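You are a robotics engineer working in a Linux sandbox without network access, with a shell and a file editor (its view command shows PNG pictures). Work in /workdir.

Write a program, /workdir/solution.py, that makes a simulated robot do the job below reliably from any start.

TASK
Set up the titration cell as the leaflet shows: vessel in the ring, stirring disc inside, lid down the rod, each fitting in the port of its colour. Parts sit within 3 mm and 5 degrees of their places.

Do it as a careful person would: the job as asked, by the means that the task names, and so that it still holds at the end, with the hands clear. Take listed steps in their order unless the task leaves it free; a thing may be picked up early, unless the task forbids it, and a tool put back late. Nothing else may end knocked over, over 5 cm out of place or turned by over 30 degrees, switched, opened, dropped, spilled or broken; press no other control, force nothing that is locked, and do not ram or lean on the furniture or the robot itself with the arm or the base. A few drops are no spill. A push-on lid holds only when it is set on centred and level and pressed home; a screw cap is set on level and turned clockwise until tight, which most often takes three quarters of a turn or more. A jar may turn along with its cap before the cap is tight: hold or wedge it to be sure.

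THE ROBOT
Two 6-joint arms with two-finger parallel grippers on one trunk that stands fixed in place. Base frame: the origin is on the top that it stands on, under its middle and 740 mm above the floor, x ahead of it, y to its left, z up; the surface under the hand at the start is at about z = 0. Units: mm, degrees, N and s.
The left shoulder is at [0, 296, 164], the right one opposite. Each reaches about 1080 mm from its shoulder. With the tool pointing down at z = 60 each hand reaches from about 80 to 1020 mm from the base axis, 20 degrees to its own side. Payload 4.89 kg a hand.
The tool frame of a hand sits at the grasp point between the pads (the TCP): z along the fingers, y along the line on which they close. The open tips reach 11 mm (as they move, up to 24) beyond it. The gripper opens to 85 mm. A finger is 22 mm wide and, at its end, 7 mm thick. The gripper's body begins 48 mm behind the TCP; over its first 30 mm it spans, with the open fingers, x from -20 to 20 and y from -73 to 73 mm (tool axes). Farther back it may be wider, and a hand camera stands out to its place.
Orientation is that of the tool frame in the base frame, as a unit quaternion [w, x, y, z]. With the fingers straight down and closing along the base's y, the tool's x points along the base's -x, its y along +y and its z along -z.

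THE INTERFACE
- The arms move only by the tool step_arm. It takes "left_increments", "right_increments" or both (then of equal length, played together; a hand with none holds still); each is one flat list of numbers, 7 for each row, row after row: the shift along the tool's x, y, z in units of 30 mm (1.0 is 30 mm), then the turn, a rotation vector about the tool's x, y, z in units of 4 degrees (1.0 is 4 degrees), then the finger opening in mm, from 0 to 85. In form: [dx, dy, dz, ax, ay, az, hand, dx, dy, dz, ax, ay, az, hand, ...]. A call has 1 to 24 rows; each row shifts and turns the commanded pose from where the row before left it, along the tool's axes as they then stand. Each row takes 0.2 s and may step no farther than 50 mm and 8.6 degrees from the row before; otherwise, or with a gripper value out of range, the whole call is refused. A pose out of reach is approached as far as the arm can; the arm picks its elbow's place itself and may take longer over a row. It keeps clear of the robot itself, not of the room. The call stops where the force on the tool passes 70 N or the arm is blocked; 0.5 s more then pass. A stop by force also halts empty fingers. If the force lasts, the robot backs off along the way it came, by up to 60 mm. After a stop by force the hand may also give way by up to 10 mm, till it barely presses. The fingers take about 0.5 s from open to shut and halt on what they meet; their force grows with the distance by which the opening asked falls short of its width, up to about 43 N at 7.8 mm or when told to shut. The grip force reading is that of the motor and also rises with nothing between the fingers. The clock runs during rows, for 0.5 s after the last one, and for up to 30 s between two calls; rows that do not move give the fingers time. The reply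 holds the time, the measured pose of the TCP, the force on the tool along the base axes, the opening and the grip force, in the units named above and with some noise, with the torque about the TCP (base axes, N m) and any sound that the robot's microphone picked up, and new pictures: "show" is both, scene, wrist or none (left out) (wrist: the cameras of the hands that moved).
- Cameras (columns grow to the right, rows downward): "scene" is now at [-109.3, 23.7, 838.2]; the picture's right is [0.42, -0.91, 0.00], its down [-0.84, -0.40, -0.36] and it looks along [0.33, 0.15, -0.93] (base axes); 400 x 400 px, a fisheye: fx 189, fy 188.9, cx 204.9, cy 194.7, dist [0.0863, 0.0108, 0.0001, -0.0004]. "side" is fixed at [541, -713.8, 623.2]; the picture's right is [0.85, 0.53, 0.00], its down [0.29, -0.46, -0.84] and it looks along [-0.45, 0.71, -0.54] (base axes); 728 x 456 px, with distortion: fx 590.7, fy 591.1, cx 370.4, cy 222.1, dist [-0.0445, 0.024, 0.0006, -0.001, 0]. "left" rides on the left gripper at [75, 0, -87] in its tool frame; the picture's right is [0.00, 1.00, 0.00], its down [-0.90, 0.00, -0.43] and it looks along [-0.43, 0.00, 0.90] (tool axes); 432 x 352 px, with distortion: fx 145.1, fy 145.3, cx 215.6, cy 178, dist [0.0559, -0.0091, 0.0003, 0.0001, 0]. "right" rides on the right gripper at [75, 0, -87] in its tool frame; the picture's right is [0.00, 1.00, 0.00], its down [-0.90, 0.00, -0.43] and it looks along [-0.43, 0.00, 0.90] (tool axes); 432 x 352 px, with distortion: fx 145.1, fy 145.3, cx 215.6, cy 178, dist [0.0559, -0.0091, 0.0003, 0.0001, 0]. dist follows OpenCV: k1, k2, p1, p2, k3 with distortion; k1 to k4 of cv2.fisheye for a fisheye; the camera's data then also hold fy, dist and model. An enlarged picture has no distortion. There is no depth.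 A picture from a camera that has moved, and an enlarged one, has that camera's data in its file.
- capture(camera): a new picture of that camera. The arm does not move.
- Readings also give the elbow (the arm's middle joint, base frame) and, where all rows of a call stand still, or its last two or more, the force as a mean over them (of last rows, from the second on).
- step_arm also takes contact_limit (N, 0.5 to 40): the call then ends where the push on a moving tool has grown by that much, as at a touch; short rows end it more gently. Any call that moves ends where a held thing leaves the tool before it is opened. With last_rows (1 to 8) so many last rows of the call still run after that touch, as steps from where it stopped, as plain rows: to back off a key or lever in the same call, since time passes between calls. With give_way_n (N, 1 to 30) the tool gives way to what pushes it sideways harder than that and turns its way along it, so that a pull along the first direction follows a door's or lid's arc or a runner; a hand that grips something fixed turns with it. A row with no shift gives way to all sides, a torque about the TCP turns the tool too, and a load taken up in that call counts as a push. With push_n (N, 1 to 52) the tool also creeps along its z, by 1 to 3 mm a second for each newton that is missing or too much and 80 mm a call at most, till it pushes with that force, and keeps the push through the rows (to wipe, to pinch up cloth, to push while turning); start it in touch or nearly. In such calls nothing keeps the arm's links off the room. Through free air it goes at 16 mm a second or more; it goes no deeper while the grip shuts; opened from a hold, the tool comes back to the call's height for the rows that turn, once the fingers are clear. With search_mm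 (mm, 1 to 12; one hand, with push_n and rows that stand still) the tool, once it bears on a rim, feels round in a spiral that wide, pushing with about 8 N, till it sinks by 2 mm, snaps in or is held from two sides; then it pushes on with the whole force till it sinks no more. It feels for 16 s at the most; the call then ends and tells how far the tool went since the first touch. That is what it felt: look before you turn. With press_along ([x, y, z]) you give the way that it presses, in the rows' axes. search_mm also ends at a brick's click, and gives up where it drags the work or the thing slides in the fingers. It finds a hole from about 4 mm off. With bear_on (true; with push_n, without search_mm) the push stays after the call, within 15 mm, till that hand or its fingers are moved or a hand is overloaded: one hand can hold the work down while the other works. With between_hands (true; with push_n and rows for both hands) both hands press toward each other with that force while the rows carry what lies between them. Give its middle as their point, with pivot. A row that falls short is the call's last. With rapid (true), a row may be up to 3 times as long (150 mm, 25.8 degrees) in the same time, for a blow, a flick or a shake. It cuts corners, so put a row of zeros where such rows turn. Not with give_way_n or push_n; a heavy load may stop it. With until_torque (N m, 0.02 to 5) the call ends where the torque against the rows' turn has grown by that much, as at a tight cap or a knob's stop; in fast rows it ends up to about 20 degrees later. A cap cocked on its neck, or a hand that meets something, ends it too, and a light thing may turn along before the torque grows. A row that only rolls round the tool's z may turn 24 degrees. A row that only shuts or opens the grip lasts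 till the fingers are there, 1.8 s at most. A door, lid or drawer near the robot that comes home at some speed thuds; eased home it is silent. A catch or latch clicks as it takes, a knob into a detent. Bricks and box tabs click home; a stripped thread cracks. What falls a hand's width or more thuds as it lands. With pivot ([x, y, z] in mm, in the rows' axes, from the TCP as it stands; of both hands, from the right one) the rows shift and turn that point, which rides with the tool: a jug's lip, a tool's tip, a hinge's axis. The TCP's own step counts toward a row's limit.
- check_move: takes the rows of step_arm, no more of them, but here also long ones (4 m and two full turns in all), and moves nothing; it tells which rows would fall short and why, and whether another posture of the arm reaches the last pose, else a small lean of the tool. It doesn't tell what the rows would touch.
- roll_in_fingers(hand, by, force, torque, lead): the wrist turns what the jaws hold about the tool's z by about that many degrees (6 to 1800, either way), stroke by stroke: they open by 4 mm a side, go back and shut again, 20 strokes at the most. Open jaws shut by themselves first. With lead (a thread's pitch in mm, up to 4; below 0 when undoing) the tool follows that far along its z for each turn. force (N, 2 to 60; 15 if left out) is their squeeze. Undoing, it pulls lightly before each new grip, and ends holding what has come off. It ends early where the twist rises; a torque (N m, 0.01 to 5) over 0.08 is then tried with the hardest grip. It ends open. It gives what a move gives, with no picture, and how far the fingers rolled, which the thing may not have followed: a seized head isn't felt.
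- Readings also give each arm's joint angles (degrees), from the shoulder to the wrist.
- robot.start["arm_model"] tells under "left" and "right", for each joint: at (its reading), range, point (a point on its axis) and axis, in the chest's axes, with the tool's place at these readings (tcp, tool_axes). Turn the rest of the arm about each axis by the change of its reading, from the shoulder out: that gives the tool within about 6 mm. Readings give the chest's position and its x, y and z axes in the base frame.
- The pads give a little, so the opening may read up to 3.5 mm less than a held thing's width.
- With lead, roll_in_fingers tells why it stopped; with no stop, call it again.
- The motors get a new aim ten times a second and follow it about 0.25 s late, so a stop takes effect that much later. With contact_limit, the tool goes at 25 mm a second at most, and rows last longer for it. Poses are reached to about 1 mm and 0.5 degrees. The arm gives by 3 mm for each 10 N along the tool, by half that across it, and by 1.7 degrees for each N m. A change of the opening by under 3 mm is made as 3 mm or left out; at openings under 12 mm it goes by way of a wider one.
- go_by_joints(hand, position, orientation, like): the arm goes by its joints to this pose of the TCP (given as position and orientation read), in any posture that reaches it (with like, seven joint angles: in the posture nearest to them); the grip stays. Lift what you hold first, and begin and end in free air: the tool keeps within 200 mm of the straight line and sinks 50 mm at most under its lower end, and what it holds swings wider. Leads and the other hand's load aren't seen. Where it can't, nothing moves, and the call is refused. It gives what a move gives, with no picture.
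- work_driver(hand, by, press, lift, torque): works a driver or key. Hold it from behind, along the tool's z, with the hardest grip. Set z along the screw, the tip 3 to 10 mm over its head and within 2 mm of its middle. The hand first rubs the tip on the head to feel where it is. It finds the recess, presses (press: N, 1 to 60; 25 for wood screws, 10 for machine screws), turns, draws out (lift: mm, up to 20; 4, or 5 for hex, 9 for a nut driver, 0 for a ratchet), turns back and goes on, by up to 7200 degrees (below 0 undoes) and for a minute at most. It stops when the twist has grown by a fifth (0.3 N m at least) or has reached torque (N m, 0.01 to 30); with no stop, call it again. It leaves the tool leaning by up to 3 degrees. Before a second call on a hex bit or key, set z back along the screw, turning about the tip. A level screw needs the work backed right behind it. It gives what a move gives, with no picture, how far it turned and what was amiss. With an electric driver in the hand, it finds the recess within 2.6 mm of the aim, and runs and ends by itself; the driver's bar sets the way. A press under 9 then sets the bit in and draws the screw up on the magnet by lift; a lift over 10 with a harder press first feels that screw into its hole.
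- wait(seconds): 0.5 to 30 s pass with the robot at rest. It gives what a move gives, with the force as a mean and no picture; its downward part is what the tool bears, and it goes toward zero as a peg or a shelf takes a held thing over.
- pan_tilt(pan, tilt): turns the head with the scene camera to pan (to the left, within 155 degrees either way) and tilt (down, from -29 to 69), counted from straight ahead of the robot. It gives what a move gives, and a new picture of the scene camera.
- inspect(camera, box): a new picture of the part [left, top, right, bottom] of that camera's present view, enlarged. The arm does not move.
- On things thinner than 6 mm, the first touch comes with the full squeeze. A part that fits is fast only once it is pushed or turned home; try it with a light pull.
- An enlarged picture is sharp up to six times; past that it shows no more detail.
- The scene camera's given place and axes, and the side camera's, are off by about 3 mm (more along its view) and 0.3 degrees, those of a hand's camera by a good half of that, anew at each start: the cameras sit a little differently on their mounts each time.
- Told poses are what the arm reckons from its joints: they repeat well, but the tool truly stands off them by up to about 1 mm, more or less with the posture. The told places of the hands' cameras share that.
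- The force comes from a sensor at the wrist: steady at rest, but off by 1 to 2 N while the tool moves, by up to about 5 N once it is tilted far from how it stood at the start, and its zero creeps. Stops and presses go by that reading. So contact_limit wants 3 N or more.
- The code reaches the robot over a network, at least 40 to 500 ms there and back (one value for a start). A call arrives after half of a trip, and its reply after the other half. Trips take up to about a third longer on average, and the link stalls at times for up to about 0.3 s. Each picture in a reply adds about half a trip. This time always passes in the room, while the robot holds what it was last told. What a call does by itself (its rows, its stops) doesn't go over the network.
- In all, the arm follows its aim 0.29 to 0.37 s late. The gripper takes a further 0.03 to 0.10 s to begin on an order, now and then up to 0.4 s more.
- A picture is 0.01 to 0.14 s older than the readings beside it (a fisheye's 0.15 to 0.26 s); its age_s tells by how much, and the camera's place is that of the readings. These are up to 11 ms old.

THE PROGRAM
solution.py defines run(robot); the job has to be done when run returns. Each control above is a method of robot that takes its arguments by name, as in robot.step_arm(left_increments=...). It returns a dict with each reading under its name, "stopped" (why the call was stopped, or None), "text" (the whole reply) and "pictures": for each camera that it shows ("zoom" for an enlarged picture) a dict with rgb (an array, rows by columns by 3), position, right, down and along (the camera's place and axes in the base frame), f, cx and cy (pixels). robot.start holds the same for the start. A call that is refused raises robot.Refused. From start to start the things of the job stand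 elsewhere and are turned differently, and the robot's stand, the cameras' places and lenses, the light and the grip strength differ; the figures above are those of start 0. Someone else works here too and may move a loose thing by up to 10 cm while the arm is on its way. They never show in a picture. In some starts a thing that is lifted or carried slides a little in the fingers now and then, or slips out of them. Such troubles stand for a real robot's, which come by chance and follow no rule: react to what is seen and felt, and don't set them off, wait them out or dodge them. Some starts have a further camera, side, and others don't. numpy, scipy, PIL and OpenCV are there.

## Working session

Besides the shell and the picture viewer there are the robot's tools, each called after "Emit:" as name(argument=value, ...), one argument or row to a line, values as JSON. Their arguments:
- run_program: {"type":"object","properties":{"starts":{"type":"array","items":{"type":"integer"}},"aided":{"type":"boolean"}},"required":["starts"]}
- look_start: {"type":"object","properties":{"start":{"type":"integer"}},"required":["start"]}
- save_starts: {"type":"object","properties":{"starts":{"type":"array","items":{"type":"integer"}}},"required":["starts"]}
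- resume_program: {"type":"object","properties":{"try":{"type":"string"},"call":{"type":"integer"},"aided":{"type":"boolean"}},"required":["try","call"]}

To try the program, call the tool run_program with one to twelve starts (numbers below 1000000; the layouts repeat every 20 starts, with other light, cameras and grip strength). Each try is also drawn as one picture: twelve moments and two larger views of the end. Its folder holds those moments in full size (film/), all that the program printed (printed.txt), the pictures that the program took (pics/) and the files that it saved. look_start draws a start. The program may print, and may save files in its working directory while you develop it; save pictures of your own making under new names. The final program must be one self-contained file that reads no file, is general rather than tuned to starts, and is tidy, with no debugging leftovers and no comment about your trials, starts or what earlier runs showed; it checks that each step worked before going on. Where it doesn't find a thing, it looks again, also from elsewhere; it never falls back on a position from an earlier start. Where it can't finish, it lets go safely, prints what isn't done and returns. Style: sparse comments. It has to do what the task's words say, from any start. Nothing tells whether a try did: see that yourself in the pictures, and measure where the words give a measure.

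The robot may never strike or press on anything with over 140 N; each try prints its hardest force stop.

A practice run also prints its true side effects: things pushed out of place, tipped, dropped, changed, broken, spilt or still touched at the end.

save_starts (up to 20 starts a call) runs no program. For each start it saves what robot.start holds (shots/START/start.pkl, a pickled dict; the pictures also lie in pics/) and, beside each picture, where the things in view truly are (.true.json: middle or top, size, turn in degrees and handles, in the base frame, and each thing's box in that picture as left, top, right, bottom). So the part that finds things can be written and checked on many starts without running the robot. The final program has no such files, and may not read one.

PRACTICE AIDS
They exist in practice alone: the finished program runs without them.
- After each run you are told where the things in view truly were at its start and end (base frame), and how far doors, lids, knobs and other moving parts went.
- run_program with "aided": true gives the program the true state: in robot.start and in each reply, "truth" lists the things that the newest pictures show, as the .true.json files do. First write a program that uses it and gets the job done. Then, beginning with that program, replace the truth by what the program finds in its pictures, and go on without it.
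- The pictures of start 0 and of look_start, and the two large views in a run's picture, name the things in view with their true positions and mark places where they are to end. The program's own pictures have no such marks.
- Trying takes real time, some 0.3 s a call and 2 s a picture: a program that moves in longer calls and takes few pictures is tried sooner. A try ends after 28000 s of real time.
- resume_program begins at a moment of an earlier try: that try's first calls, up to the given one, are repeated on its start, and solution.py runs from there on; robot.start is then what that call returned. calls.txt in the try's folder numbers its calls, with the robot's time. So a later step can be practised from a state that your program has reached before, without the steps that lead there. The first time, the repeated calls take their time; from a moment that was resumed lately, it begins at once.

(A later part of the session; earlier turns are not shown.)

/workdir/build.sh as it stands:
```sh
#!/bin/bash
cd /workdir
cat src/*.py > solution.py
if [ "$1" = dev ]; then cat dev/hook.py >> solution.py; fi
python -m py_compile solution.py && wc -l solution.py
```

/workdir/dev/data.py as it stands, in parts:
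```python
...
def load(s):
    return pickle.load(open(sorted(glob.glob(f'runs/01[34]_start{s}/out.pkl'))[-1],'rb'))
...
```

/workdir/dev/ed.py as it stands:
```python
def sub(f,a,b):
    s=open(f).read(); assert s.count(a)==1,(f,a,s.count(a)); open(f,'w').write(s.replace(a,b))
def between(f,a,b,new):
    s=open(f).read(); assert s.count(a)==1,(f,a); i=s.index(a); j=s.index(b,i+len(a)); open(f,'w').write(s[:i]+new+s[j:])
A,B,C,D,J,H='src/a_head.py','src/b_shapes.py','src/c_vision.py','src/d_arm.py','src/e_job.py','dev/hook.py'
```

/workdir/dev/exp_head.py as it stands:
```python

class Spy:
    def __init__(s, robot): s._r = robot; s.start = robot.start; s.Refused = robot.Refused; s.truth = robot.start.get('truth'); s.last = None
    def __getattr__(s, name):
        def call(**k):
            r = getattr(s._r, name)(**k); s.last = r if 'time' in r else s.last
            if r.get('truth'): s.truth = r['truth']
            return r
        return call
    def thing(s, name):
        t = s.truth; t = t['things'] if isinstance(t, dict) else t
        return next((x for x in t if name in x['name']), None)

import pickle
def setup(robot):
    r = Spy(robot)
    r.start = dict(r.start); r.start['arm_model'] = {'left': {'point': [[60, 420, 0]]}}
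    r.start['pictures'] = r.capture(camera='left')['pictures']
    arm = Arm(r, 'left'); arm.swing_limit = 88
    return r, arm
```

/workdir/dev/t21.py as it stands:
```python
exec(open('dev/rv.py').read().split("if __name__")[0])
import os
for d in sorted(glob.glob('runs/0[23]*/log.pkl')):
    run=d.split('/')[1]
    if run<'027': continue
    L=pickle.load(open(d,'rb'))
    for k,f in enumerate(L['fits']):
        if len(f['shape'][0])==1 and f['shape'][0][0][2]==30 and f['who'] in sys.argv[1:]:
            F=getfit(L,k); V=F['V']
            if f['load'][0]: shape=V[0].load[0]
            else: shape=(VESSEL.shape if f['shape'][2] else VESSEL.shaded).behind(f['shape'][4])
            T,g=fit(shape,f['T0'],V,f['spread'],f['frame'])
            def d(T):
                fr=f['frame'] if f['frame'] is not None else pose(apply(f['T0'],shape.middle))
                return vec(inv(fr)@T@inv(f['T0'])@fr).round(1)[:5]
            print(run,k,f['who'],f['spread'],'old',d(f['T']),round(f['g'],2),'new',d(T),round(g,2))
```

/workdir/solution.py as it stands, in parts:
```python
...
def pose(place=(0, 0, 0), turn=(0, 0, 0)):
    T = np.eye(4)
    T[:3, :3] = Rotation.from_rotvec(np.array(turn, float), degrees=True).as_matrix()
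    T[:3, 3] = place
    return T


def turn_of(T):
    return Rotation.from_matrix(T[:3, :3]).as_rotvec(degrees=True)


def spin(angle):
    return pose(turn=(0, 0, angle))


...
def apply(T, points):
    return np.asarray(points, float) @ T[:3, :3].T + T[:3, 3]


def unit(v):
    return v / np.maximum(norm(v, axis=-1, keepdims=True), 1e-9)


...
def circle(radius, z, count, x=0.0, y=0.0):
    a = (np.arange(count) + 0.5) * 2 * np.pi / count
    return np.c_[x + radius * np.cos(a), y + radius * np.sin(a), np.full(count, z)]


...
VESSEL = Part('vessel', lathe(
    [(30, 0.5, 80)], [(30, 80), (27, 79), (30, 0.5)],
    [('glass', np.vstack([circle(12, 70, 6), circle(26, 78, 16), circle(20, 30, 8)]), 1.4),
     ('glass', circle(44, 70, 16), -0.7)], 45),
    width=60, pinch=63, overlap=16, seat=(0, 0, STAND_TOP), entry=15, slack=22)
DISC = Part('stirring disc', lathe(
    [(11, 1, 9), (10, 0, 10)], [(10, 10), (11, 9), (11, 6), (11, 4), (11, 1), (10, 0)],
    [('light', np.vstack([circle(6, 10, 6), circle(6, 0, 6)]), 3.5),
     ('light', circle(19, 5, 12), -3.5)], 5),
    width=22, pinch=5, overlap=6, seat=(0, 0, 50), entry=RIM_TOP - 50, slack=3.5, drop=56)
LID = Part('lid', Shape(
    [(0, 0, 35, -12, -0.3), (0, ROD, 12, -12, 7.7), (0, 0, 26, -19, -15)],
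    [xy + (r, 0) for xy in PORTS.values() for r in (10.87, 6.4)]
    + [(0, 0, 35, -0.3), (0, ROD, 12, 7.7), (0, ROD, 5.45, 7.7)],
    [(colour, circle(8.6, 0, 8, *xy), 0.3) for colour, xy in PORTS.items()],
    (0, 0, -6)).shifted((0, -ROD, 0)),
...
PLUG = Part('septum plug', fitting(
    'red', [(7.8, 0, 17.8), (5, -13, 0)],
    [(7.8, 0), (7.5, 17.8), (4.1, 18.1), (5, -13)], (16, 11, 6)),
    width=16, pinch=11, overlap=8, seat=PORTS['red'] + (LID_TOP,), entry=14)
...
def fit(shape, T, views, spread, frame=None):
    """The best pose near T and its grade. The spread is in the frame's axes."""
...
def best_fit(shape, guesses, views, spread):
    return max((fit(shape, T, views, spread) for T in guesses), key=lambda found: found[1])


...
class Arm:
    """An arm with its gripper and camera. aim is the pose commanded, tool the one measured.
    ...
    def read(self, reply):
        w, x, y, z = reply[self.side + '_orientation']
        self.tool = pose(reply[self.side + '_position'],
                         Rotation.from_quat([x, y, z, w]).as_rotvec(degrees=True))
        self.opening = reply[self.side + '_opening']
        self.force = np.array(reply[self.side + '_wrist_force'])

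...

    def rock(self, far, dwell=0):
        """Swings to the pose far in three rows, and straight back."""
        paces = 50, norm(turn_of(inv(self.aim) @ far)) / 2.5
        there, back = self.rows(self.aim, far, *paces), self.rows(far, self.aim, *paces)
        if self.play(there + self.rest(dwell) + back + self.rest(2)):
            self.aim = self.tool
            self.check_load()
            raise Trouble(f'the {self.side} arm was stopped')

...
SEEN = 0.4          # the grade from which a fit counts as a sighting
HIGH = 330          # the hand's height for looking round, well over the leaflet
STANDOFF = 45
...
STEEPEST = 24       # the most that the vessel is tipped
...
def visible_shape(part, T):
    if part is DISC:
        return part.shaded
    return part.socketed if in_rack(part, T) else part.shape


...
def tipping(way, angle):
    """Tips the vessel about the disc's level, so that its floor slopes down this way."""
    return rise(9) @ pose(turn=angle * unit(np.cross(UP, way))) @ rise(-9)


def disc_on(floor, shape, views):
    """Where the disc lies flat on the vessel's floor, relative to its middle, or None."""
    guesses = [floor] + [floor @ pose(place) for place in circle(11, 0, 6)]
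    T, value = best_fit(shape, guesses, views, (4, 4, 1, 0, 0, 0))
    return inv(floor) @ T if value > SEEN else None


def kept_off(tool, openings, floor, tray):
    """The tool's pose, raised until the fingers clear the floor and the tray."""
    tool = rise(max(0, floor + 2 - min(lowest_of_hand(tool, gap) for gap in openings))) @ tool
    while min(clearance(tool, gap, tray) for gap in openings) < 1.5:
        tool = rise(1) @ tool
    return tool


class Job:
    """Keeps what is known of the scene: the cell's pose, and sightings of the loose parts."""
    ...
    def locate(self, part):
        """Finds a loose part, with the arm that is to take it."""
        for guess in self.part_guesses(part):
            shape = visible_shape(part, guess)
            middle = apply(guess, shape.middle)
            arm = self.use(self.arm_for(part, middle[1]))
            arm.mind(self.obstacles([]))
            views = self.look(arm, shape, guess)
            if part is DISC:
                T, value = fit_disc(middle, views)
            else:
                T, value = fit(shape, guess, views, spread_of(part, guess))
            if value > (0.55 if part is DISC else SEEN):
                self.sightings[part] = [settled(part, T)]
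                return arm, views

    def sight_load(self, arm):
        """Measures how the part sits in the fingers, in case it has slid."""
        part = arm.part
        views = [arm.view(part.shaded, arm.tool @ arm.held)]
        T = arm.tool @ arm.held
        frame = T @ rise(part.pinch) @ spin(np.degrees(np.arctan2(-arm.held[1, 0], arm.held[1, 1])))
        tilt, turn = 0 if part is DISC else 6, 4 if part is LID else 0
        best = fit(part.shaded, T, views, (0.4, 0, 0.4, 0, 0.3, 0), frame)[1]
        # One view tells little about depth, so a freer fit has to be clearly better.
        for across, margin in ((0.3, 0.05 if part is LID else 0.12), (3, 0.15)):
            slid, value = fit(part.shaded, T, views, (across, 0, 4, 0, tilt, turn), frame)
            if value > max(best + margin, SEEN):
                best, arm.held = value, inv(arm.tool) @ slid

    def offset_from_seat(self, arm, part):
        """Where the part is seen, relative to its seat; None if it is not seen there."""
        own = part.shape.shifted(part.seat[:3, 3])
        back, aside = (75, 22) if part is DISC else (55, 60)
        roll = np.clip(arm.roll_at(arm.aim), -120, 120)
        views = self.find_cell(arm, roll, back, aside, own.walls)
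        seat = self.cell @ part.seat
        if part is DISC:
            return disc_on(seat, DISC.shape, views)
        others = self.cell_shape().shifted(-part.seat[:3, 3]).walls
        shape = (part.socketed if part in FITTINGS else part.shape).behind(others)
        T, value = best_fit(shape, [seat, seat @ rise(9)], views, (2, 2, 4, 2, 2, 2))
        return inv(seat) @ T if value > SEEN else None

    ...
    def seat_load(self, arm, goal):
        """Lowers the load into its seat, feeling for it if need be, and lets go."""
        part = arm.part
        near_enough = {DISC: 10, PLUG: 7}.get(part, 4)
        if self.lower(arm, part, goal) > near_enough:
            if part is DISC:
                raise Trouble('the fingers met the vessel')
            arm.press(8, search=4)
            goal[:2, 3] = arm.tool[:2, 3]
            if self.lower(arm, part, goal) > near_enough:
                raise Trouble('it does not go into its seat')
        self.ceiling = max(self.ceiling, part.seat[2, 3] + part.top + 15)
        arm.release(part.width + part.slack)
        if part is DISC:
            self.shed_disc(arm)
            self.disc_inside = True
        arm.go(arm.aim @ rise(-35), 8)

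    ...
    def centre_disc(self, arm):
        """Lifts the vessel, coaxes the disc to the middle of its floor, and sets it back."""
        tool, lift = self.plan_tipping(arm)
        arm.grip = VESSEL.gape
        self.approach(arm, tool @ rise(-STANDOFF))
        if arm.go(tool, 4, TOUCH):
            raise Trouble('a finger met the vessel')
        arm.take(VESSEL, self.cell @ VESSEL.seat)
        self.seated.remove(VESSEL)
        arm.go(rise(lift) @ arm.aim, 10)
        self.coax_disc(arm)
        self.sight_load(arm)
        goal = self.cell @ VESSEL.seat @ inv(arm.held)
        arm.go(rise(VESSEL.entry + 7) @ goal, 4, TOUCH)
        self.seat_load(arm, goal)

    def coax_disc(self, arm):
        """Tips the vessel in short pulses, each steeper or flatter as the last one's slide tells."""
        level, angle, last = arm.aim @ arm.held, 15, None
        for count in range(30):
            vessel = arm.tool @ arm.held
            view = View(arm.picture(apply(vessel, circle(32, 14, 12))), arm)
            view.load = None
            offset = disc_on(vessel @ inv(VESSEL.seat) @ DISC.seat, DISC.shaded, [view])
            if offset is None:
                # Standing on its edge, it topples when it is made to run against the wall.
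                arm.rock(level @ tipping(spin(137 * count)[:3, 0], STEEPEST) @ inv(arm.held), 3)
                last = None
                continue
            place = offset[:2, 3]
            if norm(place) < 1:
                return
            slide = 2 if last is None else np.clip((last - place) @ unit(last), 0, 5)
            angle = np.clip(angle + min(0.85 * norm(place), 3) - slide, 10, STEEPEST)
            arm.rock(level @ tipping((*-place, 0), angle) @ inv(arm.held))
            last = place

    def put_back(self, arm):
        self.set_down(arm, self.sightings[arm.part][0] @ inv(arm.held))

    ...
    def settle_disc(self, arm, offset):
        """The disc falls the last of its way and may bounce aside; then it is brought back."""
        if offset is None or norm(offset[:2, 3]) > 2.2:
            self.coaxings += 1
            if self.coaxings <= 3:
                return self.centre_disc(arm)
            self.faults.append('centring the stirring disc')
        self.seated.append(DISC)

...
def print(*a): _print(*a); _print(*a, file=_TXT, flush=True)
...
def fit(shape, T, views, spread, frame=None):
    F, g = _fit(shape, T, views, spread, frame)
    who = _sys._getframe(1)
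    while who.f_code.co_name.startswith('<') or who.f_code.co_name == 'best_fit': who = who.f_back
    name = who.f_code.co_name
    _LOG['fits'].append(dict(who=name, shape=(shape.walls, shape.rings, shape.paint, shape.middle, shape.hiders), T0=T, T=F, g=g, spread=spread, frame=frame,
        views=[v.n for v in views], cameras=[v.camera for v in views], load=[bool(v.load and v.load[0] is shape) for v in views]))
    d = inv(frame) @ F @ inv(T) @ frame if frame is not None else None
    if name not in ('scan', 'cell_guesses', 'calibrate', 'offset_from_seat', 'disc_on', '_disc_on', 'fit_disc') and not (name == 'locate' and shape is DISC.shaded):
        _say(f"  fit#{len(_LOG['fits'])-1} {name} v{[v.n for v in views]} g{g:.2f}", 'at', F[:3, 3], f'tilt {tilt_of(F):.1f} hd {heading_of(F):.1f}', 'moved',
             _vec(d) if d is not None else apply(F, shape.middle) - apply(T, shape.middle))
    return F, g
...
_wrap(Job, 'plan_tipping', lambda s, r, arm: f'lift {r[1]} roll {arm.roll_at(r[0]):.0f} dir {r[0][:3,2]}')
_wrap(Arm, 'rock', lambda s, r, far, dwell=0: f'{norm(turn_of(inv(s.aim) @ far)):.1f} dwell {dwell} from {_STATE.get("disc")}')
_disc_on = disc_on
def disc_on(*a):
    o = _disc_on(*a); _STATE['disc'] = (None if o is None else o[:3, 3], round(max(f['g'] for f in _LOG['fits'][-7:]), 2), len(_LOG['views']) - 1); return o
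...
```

```bash
cd /workdir && python dev/t21.py sight_load | grep -E "^03[19]|^027" | cut -c1-170
```

```text
027_start0 27 sight_load (0.4, 0, 0.4, 0, 0.3, 0) old [ 0.1  0.  -0.1  0.  -0.3] 0.65 new [ 0.   0.   0.1  0.  -0.3] 0.7
027_start0 28 sight_load (0.3, 0, 4, 0, 6, 0) old [ 0.1  0.  -3.   0.  -0. ] 0.75 new [0.3 0.  3.  0.  0.9] 0.75
027_start0 29 sight_load (3, 0, 4, 0, 6, 0) old [ 0.2 -0.  -3.1  0.  -0.2] 0.74 new [0.5 0.  2.7 0.  1. ] 0.73
027_start0 31 sight_load (0.4, 0, 0.4, 0, 0.3, 0) old [ 0.7 -0.   0.2 -0.  -0.5] 0.69 new [ 0.7  0.   0.2 -0.  -0.5] 0.68
027_start0 32 sight_load (0.3, 0, 4, 0, 6, 0) old [ 0.1  0.   1.7 -0.  -1. ] 0.78 new [-0.1 -0.   2.2  0.  -1.2] 0.7
027_start0 33 sight_load (3, 0, 4, 0, 6, 0) old [ 1.5  0.  -1.3  0.  -0.3] 0.8 new [ 0.9 -0.  -0.  -0.  -0.7] 0.68
027_start11 27 sight_load (0.4, 0, 0.4, 0, 0.3, 0) old [-0.7  0.  -0.7  0.  -0.7] 0.71 new [-0.1  0.   0.2 -0.  -0.2] 0.68
027_start11 28 sight_load (0.3, 0, 4, 0, 6, 0) old [ 0.1  0.  -2.6 -0.  -0.7] 0.7 new [-0.1  0.   0.2 -0.  -0.3] 0.68
027_start11 29 sight_load (3, 0, 4, 0, 6, 0) old [-1.2  0.   0.6  0.  -1.2] 0.73 new [0.  0.  3.7 0.  0.8] 0.74
027_start11 31 sight_load (0.4, 0, 0.4, 0, 0.3, 0) old [ 0.2 -0.   0.2 -0.  -0.4] 0.77 new [ 0.1 -0.   0.5 -0.  -0.3] 0.73
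027_start11 32 sight_load (0.3, 0, 4, 0, 6, 0) old [ 0.1 -0.   0.3 -0.  -0.5] 0.77 new [-0.  -0.   1.1 -0.  -0.6] 0.73
027_start11 33 sight_load (3, 0, 4, 0, 6, 0) old [-0.8 -0.   0.6 -0.  -1.5] 0.8 new [-0.  -0.   1.1 -0.  -0.6] 0.73
027_start14 27 sight_load (0.4, 0, 0.4, 0, 0.3, 0) old [-0.  -0.  -0.4  0.   0.1] 0.7 new [ 0.2 -0.  -0.3  0.   0.3] 0.68
027_start14 28 sight_load (0.3, 0, 4, 0, 6, 0) old [ 0.1  0.  -3.1  0.  -0.1] 0.7 new [ 0.2 -0.  -0.4  0.   0.3] 0.68
027_start14 29 sight_load (3, 0, 4, 0, 6, 0) old [ 0.2  0.  -3.1  0.  -0.1] 0.7 new [ 0.3  0.  -0.5  0.   0.3] 0.68
027_start14 31 sight_load (0.4, 0, 0.4, 0, 0.3, 0) old [ 0.1 -0.  -0.3 -0.  -0.3] 0.67 new [ 0.4 -0.  -0.6 -0.   0.1] 0.69
027_start14 32 sight_load (0.3, 0, 4, 0, 6, 0) old [ 0.2 -0.  -2.7 -0.  -0.5] 0.74 new [ 0.5 -0.  -1.3 -0.   0.1] 0.71
027_start14 33 sight_load (3, 0, 4, 0, 6, 0) old [ 0.6 -0.  -4.  -0.  -0.4] 0.7 new [ 0.6 -0.  -1.4 -0.   0.1] 0.7
031_start42 27 sight_load (0.4, 0, 0.4, 0, 0.3, 0) old [-0.4 -0.   0.1 -0.  -0.2] 0.72 new [-0.4 -0.   0.3 -0.  -0.2] 0.72
031_start42 28 sight_load (0.3, 0, 4, 0, 6, 0) old [-0.4 -0.   0.1 -0.  -0.2] 0.71 new [-0.5 -0.   0.5 -0.  -0.2] 0.74
031_start42 29 sight_load (3, 0, 4, 0, 6, 0) old [-0.5 -0.   0.2 -0.  -0.2] 0.72 new [-0.6 -0.   0.7 -0.  -0.3] 0.74
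031_start42 31 sight_load (0.4, 0, 0.4, 0, 0.3, 0) old [-0.5 -0.   0.2 -0.  -0.3] 0.78 new [-0.5 -0.   0.3 -0.  -0.2] 0.69
031_start42 32 sight_load (0.3, 0, 4, 0, 6, 0) old [-0.5 -0.   0.2 -0.  -0.4] 0.77 new [-0.6 -0.   1.  -0.  -0.5] 0.71
031_start42 33 sight_load (3, 0, 4, 0, 6, 0) old [-0.6 -0.   0.3 -0.  -0.4] 0.78 new [-0.5 -0.   4.  -0.   0.4] 0.67
031_start43 27 sight_load (0.4, 0, 0.4, 0, 0.3, 0) old [-0.8 -0.   0.3  0.   0.1] 0.73 new [-0.8 -0.   0.3  0.   0. ] 0.64
031_start43 28 sight_load (0.3, 0, 4, 0, 6, 0) old [-0.8 -0.   0.3 -0.   0.1] 0.73 new [ 0.5 -0.   0.5 -0.   1.8] 0.64
031_start43 29 sight_load (3, 0, 4, 0, 6, 0) old [-2.4 -0.   1.  -0.  -1.2] 0.76 new [-2.4 -0.   1.1 -0.  -1.1] 0.68
031_start43 31 sight_load (0.4, 0, 0.4, 0, 0.3, 0) old [-0.8 -0.   0.3  0.  -0.3] 0.74 new [-0.8 -0.   0.3  0.  -0.3] 0.67
031_start43 32 sight_load (0.3, 0, 4, 0, 6, 0) old [-0.7 -0.   0.3 -0.  -0.4] 0.74 new [-0.8 -0.   0.3  0.  -0.3] 0.67
031_start43 33 sight_load (3, 0, 4, 0, 6, 0) old [-2.1 -0.   0.8  0.  -1.6] 0.78 new [-1.  -0.   0.5  0.  -0.4] 0.69
031_start47 27 sight_load (0.4, 0, 0.4, 0, 0.3, 0) old [ 0.1 -0.  -0.1  0.  -0.2] 0.68 new [-0.  -0.   0.3 -0.  -0.2] 0.69
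031_start47 28 sight_load (0.3, 0, 4, 0, 6, 0) old [-0.3 -0.  -1.1  0.  -1. ] 0.69 new [-0.2 -0.   0.6  0.  -0.3] 0.7
031_start47 29 sight_load (3, 0, 4, 0, 6, 0) old [-0.5 -0.  -0.7  0.  -1. ] 0.71 new [-0.2 -0.   0.7  0.  -0.3] 0.71
031_start47 31 sight_load (0.4, 0, 0.4, 0, 0.3, 0) old [ 0.2  0.  -0.1  0.  -0.3] 0.61 new [ 0.1  0.   0.2  0.  -0.3] 0.61
031_start47 32 sight_load (0.3, 0, 4, 0, 6, 0) old [ 0.3  0.  -0.4  0.  -0.3] 0.6 new [ 0.   0.   0.4  0.  -0.5] 0.61
031_start47 33 sight_load (3, 0, 4, 0, 6, 0) old [ 0.5  0.  -0.7  0.  -0.3] 0.61 new [ 2.   0.  -0.4  0.   1.4] 0.61
031_start48 27 sight_load (0.4, 0, 0.4, 0, 0.3, 0) old [-0.1 -0.  -0.1 -0.  -0. ] 0.64 new [-0.3 -0.   0.4  0.  -0.1] 0.66
031_start48 28 sight_load (0.3, 0, 4, 0, 6, 0) old [-0.  -0.  -0.2 -0.  -0. ] 0.64 new [-0.4 -0.   0.7  0.  -0.2] 0.69
031_start48 29 sight_load (3, 0, 4, 0, 6, 0) old [-0.  -0.  -0.2 -0.  -0. ] 0.64 new [ 1.8 -0.  -0.2 -0.   1.9] 0.7
031_start48 31 sight_load (0.4, 0, 0.4, 0, 0.3, 0) old [ 0.2 -0.  -0.3 -0.  -0.6] 0.76 new [ 0.  -0.   0.2 -0.  -0.6] 0.71
031_start48 32 sight_load (0.3, 0, 4, 0, 6, 0) old [ 0.4 -0.  -3.2  0.  -0.9] 0.76 new [-0.1 -0.   0.3  0.  -0.9] 0.72
031_start48 33 sight_load (3, 0, 4, 0, 6, 0) old [ 0.6  0.  -3.4  0.  -0.9] 0.74 new [-0.1 -0.   0.3  0.  -0.9] 0.72
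031_start55 27 sight_load (0.4, 0, 0.4, 0, 0.3, 0) old [-0.7  0.   0.6  0.  -0.2] 0.74 new [-0.7  0.   0.6 -0.  -0.2] 0.66
031_start55 28 sight_load (0.3, 0, 4, 0, 6, 0) old [-0.7  0.   0.7 -0.  -0.2] 0.74 new [-0.7  0.   0.6 -0.  -0.2] 0.67
031_start55 29 sight_load (3, 0, 4, 0, 6, 0) old [-0.8  0.   0.8  0.  -0.3] 0.74 new [-0.8  0.   0.8  0.  -0.2] 0.67
031_start55 31 sight_load (0.4, 0, 0.4, 0, 0.3, 0) old [-0.7 -0.   0.6 -0.  -0.2] 0.73 new [-0.7 -0.   0.6  0.  -0.1] 0.67
031_start55 32 sight_load (0.3, 0, 4, 0, 6, 0) old [-1.  -0.   0.4  0.  -1.7] 0.74 new [-0.1 -0.   0.3  0.  -3.5] 0.65
031_start55 33 sight_load (3, 0, 4, 0, 6, 0) old [-1.3 -0.   0.6  0.  -1.7] 0.75 new [-0.8 -0.   0.7  0.  -0.1] 0.68
031_start56 27 sight_load (0.4, 0, 0.4, 0, 0.3, 0) old [-0.3  0.  -0.5  0.  -0.8] 0.73 new [ 0.1  0.   0.4  0.  -0.1] 0.61
031_start56 28 sight_load (0.3, 0, 4, 0, 6, 0) old [-0.2  0.  -0.8  0.  -0.9] 0.71 new [-0.2  0.  -0.8  0.  -0.9] 0.63
031_start56 29 sight_load (3, 0, 4, 0, 6, 0) old [-0.3  0.  -0.5  0.  -0.9] 0.71 new [2.1 0.  0.2 0.  1.8] 0.65
031_start56 31 sight_load (0.4, 0, 0.4, 0, 0.3, 0) old [ 1.1 -0.   0.2 -0.  -0.1] 0.65 new [ 0.9 -0.   0.5 -0.  -0.2] 0.6
031_start56 32 sight_load (0.3, 0, 4, 0, 6, 0) old [ 0.4 -0.  -0.1 -0.  -1.3] 0.62 new [-0.2 -0.   3.7 -0.  -1. ] 0.57
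031_start56 33 sight_load (3, 0, 4, 0, 6, 0) old [ 1.5 -0.  -0.3 -0.  -0.1] 0.67 new [ 3.1 -0.  -0.5 -0.   1.5] 0.63
031_start57 27 sight_load (0.4, 0, 0.4, 0, 0.3, 0) old [-0.9  0.   0.3  0.  -0.1] 0.68 new [-1.  -0.   0.9 -0.  -0.1] 0.72
031_start57 28 sight_load (0.3, 0, 4, 0, 6, 0) old [-0.8  0.   0.3  0.  -0.1] 0.67 new [-0.5 -0.   3.7 -0.   1. ] 0.66
031_start57 29 sight_load (3, 0, 4, 0, 6, 0) old [-1.9  0.   0.8 -0.  -1.2] 0.78 new [-1.4  0.   1.6 -0.  -0.3] 0.78
031_start57 31 sight_load (0.4, 0, 0.4, 0, 0.3, 0) old [-0.3 -0.   0.2 -0.  -0.3] 0.76 new [-0.4 -0.   0.4 -0.  -0.3] 0.69
031_start57 32 sight_load (0.3, 0, 4, 0, 6, 0) old [-0.4  0.   0.5 -0.  -0.5] 0.76 new [-0.6 -0.   0.9 -0.  -0.5] 0.69
031_start57 33 sight_load (3, 0, 4, 0, 6, 0) old [-0.6 -0.   0.7 -0.  -0.4] 0.77 new [-0.9 -0.   1.5 -0.  -0.6] 0.7
031_start58 39 sight_load (0.4, 0, 0.4, 0, 0.3, 0) old [-0.7 -0.  -0.2  0.  -0.7] 0.72 new [-0.2 -0.   0.7  0.  -0.2] 0.68
031_start58 40 sight_load (0.3, 0, 4, 0, 6, 0) old [ 0.2  0.   6.4  0.  -9.1] 0.64 new [-0.4 -0.   1.2  0.  -0.3] 0.73
031_start58 41 sight_load (3, 0, 4, 0, 6, 0) old [-1.5 -0.   1.6 -0.  -1.4] 0.79 new [-1.4 -0.   1.4 -0.  -1.2] 0.76
031_start58 43 sight_load (0.4, 0, 0.4, 0, 0.3, 0) old [-0.3 -0.   0.  -0.  -0.3] 0.74 new [-0.2 -0.   0.2 -0.  -0.2] 0.67
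031_start58 44 sight_load (0.3, 0, 4, 0, 6, 0) old [-0.3 -0.  -0.  -0.  -0.5] 0.76 new [-0.1 -0.   3.4 -0.   0.6] 0.69
031_start58 45 sight_load (3, 0, 4, 0, 6, 0) old [-0.4 -0.   0.1 -0.  -0.6] 0.78 new [-0.2 -0.   3.5 -0.   0.5] 0.69
039_start42 27 sight_load (0.4, 0, 0.4, 0, 0.3, 0) old [-0.6  0.  -0.   0.  -0.3] 0.71 new [-0.6  0.   0.5  0.  -0.3] 0.72
039_start42 28 sight_load (0.3, 0, 4, 0, 6, 0) old [-0.9  0.  -1.2 -0.  -1.2] 0.69 new [-0.7  0.   0.7  0.  -0.4] 0.72
039_start42 29 sight_load (3, 0, 4, 0, 6, 0) old [-1.1  0.  -0.9 -0.  -1.2] 0.73 new [-0.9  0.   1.   0.  -0.5] 0.75
039_start42 31 sight_load (0.4, 0, 0.4, 0, 0.3, 0) old [-0.4 -0.  -1.2 -0.  -0.5] 0.7 new [-0.6  0.  -0.4 -0.  -0.6] 0.67
039_start42 32 sight_load (0.3, 0, 4, 0, 6, 0) old [-0.2  0.  -1.5 -0.  -0.6] 0.7 new [-0.5  0.  -0.6 -0.  -0.8] 0.68
039_start42 33 sight_load (3, 0, 4, 0, 6, 0) old [-1.3  0.  -1.1 -0.  -1.7] 0.76 new [-0.7  0.  -0.4 -0.  -0.8] 0.68
039_start43 27 sight_load (0.4, 0, 0.4, 0, 0.3, 0) old [-0.8 -0.   0.2  0.   0. ] 0.69 new [-0.8  0.   0.4 -0.   0. ] 0.64
039_start43 28 sight_load (0.3, 0, 4, 0, 6, 0) old [-0.7 -0.   0.2  0.   0.1] 0.68 new [ 0.5  0.   0.5 -0.   1.5] 0.69
039_start43 29 sight_load (3, 0, 4, 0, 6, 0) old [-2.   0.   0.7 -0.  -1.1] 0.74 new [ 1.1 -0.   0.2 -0.   2. ] 0.68
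039_start43 31 sight_load (0.4, 0, 0.4, 0, 0.3, 0) old [-0.4  0.   0.1 -0.  -0.2] 0.71 new [-0.4  0.   0.4 -0.  -0.3] 0.64
039_start43 32 sight_load (0.3, 0, 4, 0, 6, 0) old [-0.4  0.   0.1 -0.  -0.3] 0.72 new [-0.3  0.   3.3  0.   0.6] 0.69
039_start43 33 sight_load (3, 0, 4, 0, 6, 0) old [-0.5  0.   0.2 -0.  -0.3] 0.72 new [ 0.9  0.   0.3 -0.   1.2] 0.7
039_start48 27 sight_load (0.4, 0, 0.4, 0, 0.3, 0) old [-0.2  0.  -0.5 -0.  -0.8] 0.72 new [ 0.3  0.   0.4  0.  -0.1] 0.7
039_start48 28 sight_load (0.3, 0, 4, 0, 6, 0) old [ 0.  -0.  -1.1 -0.  -0.9] 0.69 new [ 0.1  0.   0.7  0.  -0.2] 0.7
039_start48 29 sight_load (3, 0, 4, 0, 6, 0) old [  3.8  -0.    4.1   0.  -13.6] 0.57 new [ 2.5 -0.  -0.4 -0.   1.9] 0.69
039_start48 31 sight_load (0.4, 0, 0.4, 0, 0.3, 0) old [ 0.3 -0.  -0.4 -0.  -0.5] 0.76 new [ 0.3 -0.   0.1 -0.  -0.5] 0.7
039_start48 32 sight_load (0.3, 0, 4, 0, 6, 0) old [ 0.4 -0.  -0.6 -0.  -0.7] 0.77 new [ 0.2 -0.   0.2  0.  -0.9] 0.72
039_start48 33 sight_load (3, 0, 4, 0, 6, 0) old [ 0.5 -0.  -0.7  0.  -0.7] 0.77 new [ 0.2 -0.   0.1  0.  -0.8] 0.72
039_start48 339 sight_load (0.4, 0, 0.4, 0, 0.3, 0) old [-0.2  0.  -0.3 -0.  -0. ] 0.61 new [-0.2  0.  -0.4  0.   0.2] 0.78
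039_start48 340 sight_load (0.3, 0, 4, 0, 6, 0) old [-1.5 -0.  -0.5 -0.   5.8] 0.84 new [-0.2  0.  -0.8  0.   0.1] 0.79
039_start48 341 sight_load (3, 0, 4, 0, 6, 0) old [-1.9  0.  -0.9 -0.   5.7] 0.84 new [-0.2  0.  -0.8  0.   0.1] 0.79
039_start55 39 sight_load (0.4, 0, 0.4, 0, 0.3, 0) old [-0.2  0.  -0.  -0.  -0. ] 0.75 new [-0.2  0.   0.  -0.  -0.1] 0.72
039_start55 40 sight_load (0.3, 0, 4, 0, 6, 0) old [-0.2  0.  -0.  -0.  -0.1] 0.74 new [-0.2  0.   0.2 -0.  -0.2] 0.73
039_start55 41 sight_load (3, 0, 4, 0, 6, 0) old [-1.1  0.   0.2  0.  -1.3] 0.76 new [-0.4 -0.   0.6 -0.  -0.2] 0.78
039_start55 43 sight_load (0.4, 0, 0.4, 0, 0.3, 0) old [ 0.2  0.  -0.3 -0.  -0.4] 0.7 new [ 0.6  0.   0.2 -0.  -0. ] 0.69
039_start55 44 sight_load (0.3, 0, 4, 0, 6, 0) old [-0.7  0.  -0.1 -0.  -1.6] 0.79 new [-0.8  0.  -0.  -0.  -1.7] 0.68
039_start55 45 sight_load (3, 0, 4, 0, 6, 0) old [-1.   0.   0.1  0.  -1.7] 0.8 new [-1.4 -0.   1.2  0.  -1.9] 0.68
039_start55 162 sight_load (0.4, 0, 0.4, 0, 0.3, 0) old [ 0.2  0.   0.2 -0.  -0. ] 0.52 new [ 0.4  0.  -0.3  0.  -0. ] 0.65
039_start55 163 sight_load (0.3, 0, 4, 0, 6, 0) old [ 0.2  0.   2.3  0.  -0. ] 0.58 new [ 0.4  0.  -1.2  0.  -0.2] 0.65
039_start55 164 sight_load (3, 0, 4, 0, 6, 0) old [ 0.2  0.   2.3  0.  -0.1] 0.58 new [ 0.6  0.  -1.1  0.  -0.1] 0.67
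039_start55 165 sight_load (0.4, 0, 0.4, 0, 0.3, 0) old [ 0.7 -0.  -0.1 -0.   0. ] 0.5 new [ 0.3 -0.  -1.  -0.   0.6] 0.49
039_start55 166 sight_load (0.3, 0, 4, 0, 6, 0) old [ 0.4  0.  -5.3 -0.  -0.3] 0.61 new [ 0.2  0.  -4.   0.   0.1] 0.58
039_start55 167 sight_load (3, 0, 4, 0, 6, 0) old [ 0.3  0.  -4.3 -0.  -0.4] 0.61 new [ 0.3  0.  -4.1  0.   0.2] 0.58
039_start55 169 sight_load (0.4, 0, 0.4, 0, 0.3, 0) old [ 0.4  0.  -0.   0.  -0.1] 0.51 new [ 0.1 -0.  -0.7  0.   0.8] 0.61
039_start55 170 sight_load (0.3, 0, 4, 0, 6, 0) old [-0.3  0.  -3.8 -0.   6.5] 0.62 new [ 0.2  0.  -4.1  0.  -0.1] 0.67
039_start55 171 sight_load (3, 0, 4, 0, 6, 0) old [-0.4  0.  -5.2  0.   1. ] 0.69 new [ 0.3  0.  -4.1  0.  -0. ] 0.68
039_start55 227 sight_load (0.4, 0, 0.4, 0, 0.3, 0) old [ 0.6  0.  -0.2 -0.  -0.1] 0.63 new [ 0.8  0.  -0.4  0.  -0. ] 0.78
039_start55 228 sight_load (0.3, 0, 4, 0, 6, 0) old [ 0.6  0.   0.9 -0.  -0.1] 0.59 new [ 0.7  0.  -0.7  0.  -0.1] 0.75
039_start55 229 sight_load (3, 0, 4, 0, 6, 0) old [1.  0.  1.  0.  0.2] 0.7 new [ 0.9  0.  -0.7  0.  -0.1] 0.78
```

```bash
cd /workdir && python - <<'EOF'
exec(open('dev/ed.py').read())
between(J,'def disc_on(','def kept_off','''def disc_in(vessel, shape, views):
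    """Where the disc lies flat in the vessel, relative to the middle of its floor, or None."""
    vessel = fit(VESSEL.shaded, vessel, views, (0.6, 0.6, 0.6, 0, 0, 0))[0]
    floor = vessel @ inv(VESSEL.seat) @ DISC.seat
    guesses = [floor] + [floor @ pose(place) for place in circle(11, 0, 6)]
    T, value = best_fit(shape, guesses, views, (4, 4, 1, 0, 0, 0))
    return inv(floor) @ T if value > DISC_SEEN else None


''')
sub(J,"HIGH = 330 ","DISC_SEEN = 0.55    # the same for the disc, whose few edges fit many things\nHIGH = 330 ")
sub(J,"(0.55 if part is DISC else SEEN)","(DISC_SEEN if part is DISC else SEEN)")
sub(J,'''        seat = self.cell @ part.seat
        if part is DISC:
            return disc_on(seat, DISC.shape, views)
''','''        if part is DISC:
            return disc_in(self.cell @ VESSEL.seat, DISC.shape, views)
        seat = self.cell @ part.seat
''')
sub(J,'''                best, arm.held = value, inv(arm.tool) @ slid
''','''                best, arm.held = value, inv(arm.tool) @ slid
        return views
''')
sub(J,"near_enough = {DISC: 10, PLUG: 7}.get(part, 4)","near_enough = {DISC: 10, LID: 4}.get(part, 7)")
sub(J,'''        self.coax_disc(arm)
        self.sight_load(arm)
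''','''        self.coax_disc(arm)
''')
between(J,'    def coax_disc(','    def put_back','''    def coax_disc(self, arm):
        """Tips the vessel in short pulses, each steeper or flatter as the last slide tells."""
        angle, last = 15, None
        for count in range(40):
            views = self.sight_load(arm)
            offset = disc_in(arm.tool @ arm.held, DISC.shaded, views)
            if offset is None:
                # Standing on its edge, it topples when it is made to run against the wall.
                arm.rock(tipping(spin(137 * count)[:3, 0], STEEPEST), dwell=3)
                angle, last = 15, None
                continue
            place = offset[:2, 3]
            if norm(place) < 1:
                return
            slide = 2 if last is None else np.clip((last - place) @ unit(last), 0, 5)
            angle = np.clip(angle + min(0.85 * norm(place), 3) - slide, 10, STEEPEST)
            arm.rock(tipping((*-place, 0), angle))
            last = place

''')
sub(J,"norm(offset[:2, 3]) > 2.2","norm(offset[:2, 3]) > 2")
sub(D,'''    def rock(self, far, dwell=0):
        """Swings to the pose far in three rows, and straight back."""
        paces = 50, norm(turn_of(inv(self.aim) @ far)) / 2.5
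''','''    def rock(self, motion, dwell=0):
        """Gives the load a motion in its own frame, in three rows, and takes it straight back."""
        far = self.aim @ self.held @ motion @ inv(self.held)
        paces = 50, norm(turn_of(motion)) / 2.5
''')
s=open(H).read()
s=s.replace('disc_on','disc_in').replace("lambda s, r, far, dwell=0: f'{norm(turn_of(inv(s.aim) @ far)):.1f}","lambda s, r, far, dwell=0: f'{norm(turn_of(far)):.1f}")
s=s.replace("if name not in ('scan',","if name == 'sight_load' and who.f_back.f_code.co_name == 'coax_disc': pass\n    elif name not in ('scan',")
open(H,'w').write(s)
EOF
cat > dev/exp_topple.py <<'EOF'
import pickle
def run(robot):
    r = Spy(robot)
    r.start = dict(r.start); r.start['arm_model'] = {'left': {'point': [[60, 420, 0]]}}
    r.start['pictures'] = r.capture(camera='left')['pictures']
    arm = Arm(r, 'left'); arm.swing_limit = 88; arm.grip = 0.0
    arm.correction = np.array(CORR); arm.white = np.array(WHITE, np.float32); arm.part = VESSEL; arm.held = np.array(HELD)
    job = Job.__new__(Job)
    rock = arm.rock; n = [0]
    global disc_in
    di = disc_in
    def disc_in(*a):
        o = di(*a); t = r.thing('disc'); n[0] += 1
        print(n[0], None if o is None else o[:2, 3].round(1), 'true', t and (apply(inv(arm.tool @ arm.held), t['centre'])[:2].round(1), t['tilt'], t['yaw']), np.round(arm.held[:3, 3] - np.array(HELD)[:3, 3], 1)); return o
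    def rock2(motion, dwell=0):
        rock(spin(SEED) @ motion @ spin(-SEED) if dwell else motion, dwell)
    arm.rock = rock2
    job.coax_disc(arm)
EOF
cat > dev/mk_topple.py <<'EOF'
import pickle,sys,glob
L=pickle.load(open('runs/039_start48/log.pkl','rb')); d=L['views'][31]
s=''.join(open(f).read() for f in sorted(glob.glob('src/*.py')))+open('dev/exp_head.py').read()
s+=f"CORR={d['correction'].tolist()}\nWHITE={d['white'].tolist()}\nHELD={d['held'].tolist()}\nSEED={sys.argv[1]}\n"+open(sys.argv[2] if len(sys.argv)>2 else 'dev/exp_topple.py').read()
open('solution.py','w').write(s)
EOF
python dev/mk_topple.py 0; sed -n 100,106p runs/039_start48/calls.txt | cut -c1-150
```

```text
100 175.3 s step_arm
101 176.8 s step_arm
102 178.9 s step_arm
103 180.8 s step_arm
104 181.0 s inspect
105 184.4 s step_arm
106 184.6 s inspect
```

Emit:
resume_program(
  try="039_start48",
  call=103,
  aided=true,
)

```text
start 48: the program ran to its end; ended at 207 s after 18 calls; force stops 0; side effects: tc vessel is still touched; picture: runs/040_start48/film.png
truly, at the start (base frame, mm): titration stand middle [335.0, 46.0, 80.0], turned -177.0 degrees; titration vessel middle [341.0, 409.0, 48.0], turned -105.0 degrees; stirring disc middle [277.0, 427.0, 13.0], turned -105.0 degrees; cell lid middle [337.0, 274.0, 22.0], turned 39.0 degrees; septum plug middle [317.0, -181.0, 76.0], turned -76.0 degrees; dosing tip middle [296.0, -99.0, 61.0], turned -76.0 degrees; platinum electrode middle [327.0, -221.0, 69.0], turned -76.0 degrees; drying tube middle [307.0, -140.0, 102.0], turned -76.0 degrees; titration cell leaflet middle [558.0, 166.0, 133.0], turned -97.0 degrees; fitting holder middle [308.0, -161.0, 37.0], turned -76.0 degrees; lens wipe box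 middle [640.0, -410.0, 35.0], turned -97.0 degrees; label tape roll middle [640.0, 590.0, 10.0], turned -90.0 degrees
truly, at the end (base frame, mm): titration stand middle [335.0, 46.0, 80.0], turned -177.0 degrees; titration vessel middle [334.0, 59.0, 118.0], turned -178.0 degrees; stirring disc middle [334.0, 59.0, 87.0], turned 102.0 degrees; cell lid middle [337.0, 274.0, 22.0], turned 39.0 degrees; septum plug middle [317.0, -181.0, 76.0], turned -76.0 degrees; dosing tip middle [296.0, -99.0, 61.0], turned -76.0 degrees; platinum electrode middle [327.0, -221.0, 69.0], turned -76.0 degrees; drying tube middle [307.0, -140.0, 102.0], turned -76.0 degrees; titration cell leaflet middle [558.0, 166.0, 133.0], turned -97.0 degrees; fitting holder middle [308.0, -161.0, 37.0], turned -76.0 degrees; cell parts holder middle [298.0, 359.0, 4.0], turned -105.0 degrees; lens wipe box middle [640.0, -410.0, 35.0], turned -97.0 degrees
1 None true (array([-2. ,  1.7]), 90, -152.0) [0. 0. 0.]
2 None true (array([15.1,  5.6]), 90, -139.0) [0. 0. 0.]
3 [-13.5   9. ] true (array([-12.9,   9.3]), 180, 102.0) [0. 0. 0.]
4 [-11.4   7.5] true (array([-11. ,   7.4]), 180, 102.0) [0. 0. 0.]
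5 [-9.   6.1] true (array([-8.9,  6.1]), 180, 102.0) [0. 0. 0.]
6 [-6.   4.1] true (array([-5. ,  4.8]), 180, 102.0) [0. 0. 0.]
7 [-3.6  2.5] true (array([-3.5,  2.5]), 180, 101.0) [0. 0. 0.]
8 [-0.8  0.7] true (array([-0.2,  1.3]), 180, 101.0) [0. 0. 0.]
9 [ 0.4 -0.1] true (array([0.6, 0.8]), 180, 102.0) [0. 0. 0.]
```

```bash
cd /workdir && python dev/mk_topple.py 70 && tail -3 solution.py
```

```text
        rock(spin(SEED) @ motion @ spin(-SEED) if dwell else motion, dwell)
    arm.rock = rock2
    job.coax_disc(arm)
```

Emit:
resume_program(
  try="039_start48",
  call=103,
  aided=true,
)

```text
start 48: the program ran to its end; ended at 221 s after 26 calls; force stops 0; side effects: tc vessel is still touched; picture: runs/041_start48/film.png
truly, at the start (base frame, mm): titration stand middle [335.0, 46.0, 80.0], turned -177.0 degrees; titration vessel middle [341.0, 409.0, 48.0], turned -105.0 degrees; stirring disc middle [277.0, 427.0, 13.0], turned -105.0 degrees; cell lid middle [337.0, 274.0, 22.0], turned 39.0 degrees; septum plug middle [317.0, -181.0, 76.0], turned -76.0 degrees; dosing tip middle [296.0, -99.0, 61.0], turned -76.0 degrees; platinum electrode middle [327.0, -221.0, 69.0], turned -76.0 degrees; drying tube middle [307.0, -140.0, 102.0], turned -76.0 degrees; titration cell leaflet middle [558.0, 166.0, 133.0], turned -97.0 degrees; fitting holder middle [308.0, -161.0, 37.0], turned -76.0 degrees; lens wipe box middle [640.0, -410.0, 35.0], turned -97.0 degrees; label tape roll middle [640.0, 590.0, 10.0], turned -90.0 degrees
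truly, at the end (base frame, mm): titration stand middle [335.0, 46.0, 80.0], turned -177.0 degrees; titration vessel middle [335.0, 59.0, 118.0], turned -178.0 degrees; stirring disc middle [335.0, 59.0, 87.0], turned -75.0 degrees; cell lid middle [337.0, 274.0, 22.0], turned 39.0 degrees; septum plug middle [317.0, -181.0, 76.0], turned -76.0 degrees; dosing tip middle [296.0, -99.0, 61.0], turned -76.0 degrees; platinum electrode middle [327.0, -221.0, 69.0], turned -76.0 degrees; drying tube middle [307.0, -140.0, 102.0], turned -76.0 degrees; titration cell leaflet middle [558.0, 166.0, 133.0], turned -97.0 degrees; fitting holder middle [308.0, -161.0, 37.0], turned -76.0 degrees; cell parts holder middle [298.0, 359.0, 4.0], turned -105.0 degrees; lens wipe box middle [640.0, -410.0, 35.0], turned -97.0 degrees
1 None true (array([-2. ,  1.7]), 90, -152.0) [0. 0. 0.]
2 None true (array([11.6, 11.7]), 90, -146.0) [0. 0. 0.]
3 None true (array([ -8.2, -10. ]), 90, -153.0) [0. 0. 0.]
4 None true (array([16.6,  0.8]), 90, -163.0) [0. 0. 0.]
5 None true (array([-13.8,  15.1]), 90, 47.0) [0. 0. 0.]
6 None true (array([ -7. , -18.5]), 90, -20.0) [0. 0. 0.]
7 [12.8  9.9] true (array([13.3, 10.2]), 0, -76.0) [0. 0. 0.]
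8 [11.9  9.3] true (array([12.2,  9.4]), 0, -76.0) [0. 0. 0.]
9 [10.  8.] true (array([10. ,  8.6]), 0, -76.0) [0. 0. 0.]
10 [7.6 6.4] true (array([7.8, 6.5]), 0, -76.0) [0. 0. 0.]
11 [3.4 2.8] true (array([3.6, 3.3]), 0, -75.0) [0. 0. 0.]
12 [2.2 1.8] true (array([2.7, 2.5]), 0, -75.0) [0. 0. 0.]
13 [0.5 0.5] true (array([0.4, 1.2]), 0, -75.0) [0. 0. 0.]
```

```bash
cd /workdir && python dev/mk_topple.py 160
```

```text
(no output)
```

Emit:
resume_program(
  try="039_start48",
  call=103,
  aided=true,
)

```text
start 48: the program ran to its end; ended at 210 s after 20 calls; force stops 0; side effects: tc vessel is still touched; picture: runs/042_start48/film.png
truly, at the start (base frame, mm): titration stand middle [335.0, 46.0, 80.0], turned -177.0 degrees; titration vessel middle [341.0, 409.0, 48.0], turned -105.0 degrees; stirring disc middle [277.0, 427.0, 13.0], turned -105.0 degrees; cell lid middle [337.0, 274.0, 22.0], turned 39.0 degrees; septum plug middle [317.0, -181.0, 76.0], turned -76.0 degrees; dosing tip middle [296.0, -99.0, 61.0], turned -76.0 degrees; platinum electrode middle [327.0, -221.0, 69.0], turned -76.0 degrees; drying tube middle [307.0, -140.0, 102.0], turned -76.0 degrees; titration cell leaflet middle [558.0, 166.0, 133.0], turned -97.0 degrees; fitting holder middle [308.0, -161.0, 37.0], turned -76.0 degrees; lens wipe box middle [640.0, -410.0, 35.0], turned -97.0 degrees; label tape roll middle [640.0, 590.0, 10.0], turned -90.0 degrees
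truly, at the end (base frame, mm): titration stand middle [335.0, 46.0, 80.0], turned -177.0 degrees; titration vessel middle [335.0, 59.0, 118.0], turned -178.0 degrees; stirring disc middle [335.0, 58.0, 87.0], turned -175.0 degrees; cell lid middle [337.0, 274.0, 22.0], turned 39.0 degrees; septum plug middle [317.0, -181.0, 76.0], turned -76.0 degrees; dosing tip middle [296.0, -99.0, 61.0], turned -76.0 degrees; platinum electrode middle [327.0, -221.0, 69.0], turned -76.0 degrees; drying tube middle [307.0, -140.0, 102.0], turned -76.0 degrees; titration cell leaflet middle [558.0, 166.0, 133.0], turned -97.0 degrees; fitting holder middle [308.0, -161.0, 37.0], turned -76.0 degrees; cell parts holder middle [298.0, 359.0, 4.0], turned -105.0 degrees; lens wipe box middle [640.0, -410.0, 35.0], turned -97.0 degrees
1 None true (array([-2. ,  1.7]), 90, -152.0) [0. 0. 0.]
2 None true (array([-15.1,  -3.4]), 90, 14.0) [0. 0. 0.]
3 None true (array([  8.5, -18.8]), 90, -155.0) [0. 0. 0.]
4 [ 0.5 16.5] true (array([ 0.9, 17. ]), 180, -176.0) [0. 0. 0.]
5 [ 0.3 15.3] true (array([ 0.3, 15.2]), 180, -176.0) [0. 0. 0.]
6 [ 0.4 13. ] true (array([ 0.7, 13.4]), 180, -176.0) [0. 0. 0.]
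7 [-0.   7.6] true (array([0.7, 8. ]), 180, -175.0) [0. 0. 0.]
8 [0.1 6. ] true (array([0.5, 6.5]), 180, -175.0) [0. 0. 0.]
9 [0.  2.9] true (array([0.2, 3.4]), 180, -175.0) [0. 0. 0.]
10 [0.  0.7] true (array([0.5, 1.3]), 180, -175.0) [0. 0. 0.]
```

```bash
cd /workdir && python dev/mk_topple.py 255
```

```text
(no output)
```

Emit:
resume_program(
  try="039_start48",
  call=103,
  aided=true,
)

```text
start 48: the program ran to its end; ended at 214 s after 22 calls; force stops 0; side effects: tc vessel is still touched; picture: runs/043_start48/film.png
truly, at the start (base frame, mm): titration stand middle [335.0, 46.0, 80.0], turned -177.0 degrees; titration vessel middle [341.0, 409.0, 48.0], turned -105.0 degrees; stirring disc middle [277.0, 427.0, 13.0], turned -105.0 degrees; cell lid middle [337.0, 274.0, 22.0], turned 39.0 degrees; septum plug middle [317.0, -181.0, 76.0], turned -76.0 degrees; dosing tip middle [296.0, -99.0, 61.0], turned -76.0 degrees; platinum electrode middle [327.0, -221.0, 69.0], turned -76.0 degrees; drying tube middle [307.0, -140.0, 102.0], turned -76.0 degrees; titration cell leaflet middle [558.0, 166.0, 133.0], turned -97.0 degrees; fitting holder middle [308.0, -161.0, 37.0], turned -76.0 degrees; lens wipe box middle [640.0, -410.0, 35.0], turned -97.0 degrees; label tape roll middle [640.0, 590.0, 10.0], turned -90.0 degrees
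truly, at the end (base frame, mm): titration stand middle [335.0, 46.0, 80.0], turned -177.0 degrees; titration vessel middle [335.0, 59.0, 117.0], turned 179.0 degrees; stirring disc middle [335.0, 59.0, 86.0], turned 103.0 degrees; cell lid middle [337.0, 274.0, 22.0], turned 39.0 degrees; septum plug middle [317.0, -181.0, 76.0], turned -76.0 degrees; dosing tip middle [296.0, -99.0, 61.0], turned -76.0 degrees; platinum electrode middle [327.0, -221.0, 69.0], turned -76.0 degrees; drying tube middle [307.0, -140.0, 102.0], turned -76.0 degrees; titration cell leaflet middle [558.0, 166.0, 133.0], turned -97.0 degrees; fitting holder middle [308.0, -161.0, 37.0], turned -76.0 degrees; cell parts holder middle [298.0, 359.0, 4.0], turned -105.0 degrees; lens wipe box middle [640.0, -410.0, 35.0], turned -97.0 degrees
1 None true (array([-2. ,  1.7]), 90, -155.0) [0. 0. 0.]
2 None true (array([ -3.8, -19.4]), 90, -9.0) [0. 0. 0.]
3 None true (array([15.5, 13. ]), 90, -45.0) [0. 0. 0.]
4 None true (array([-18.8,   6.2]), 90, -105.0) [0. 0. 0.]
5 [14.7 -7.5] true (array([14.3, -7.2]), 180, 103.0) [0. 0. 0.]
6 [12.3 -6.5] true (array([11.7, -6.6]), 180, 103.0) [0. 0. 0.]
7 [ 9.9 -5.2] true (array([ 9.4, -4.7]), 180, 103.0) [0. 0. 0.]
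8 [ 7.4 -4. ] true (array([ 6.7, -4.5]), 179, 103.0) [0. 0. 0.]
9 [ 4.5 -2.4] true (array([ 4.8, -2.9]), 179, 103.0) [0. 0. 0.]
10 [ 1.7 -1.1] true (array([ 1.6, -1.4]), 179, 103.0) [0. 0. 0.]
11 [-0.2  0. ] true (array([-0.1,  0.4]), 180, 103.0) [0. 0. 0.]
```

```bash
cd /workdir && ./build.sh dev && awk 'length>100{print FILENAME": "FNR}' src/*.py; python -m pyflakes solution.py 2>/dev/null | head
```

```text
1510 solution.py
```

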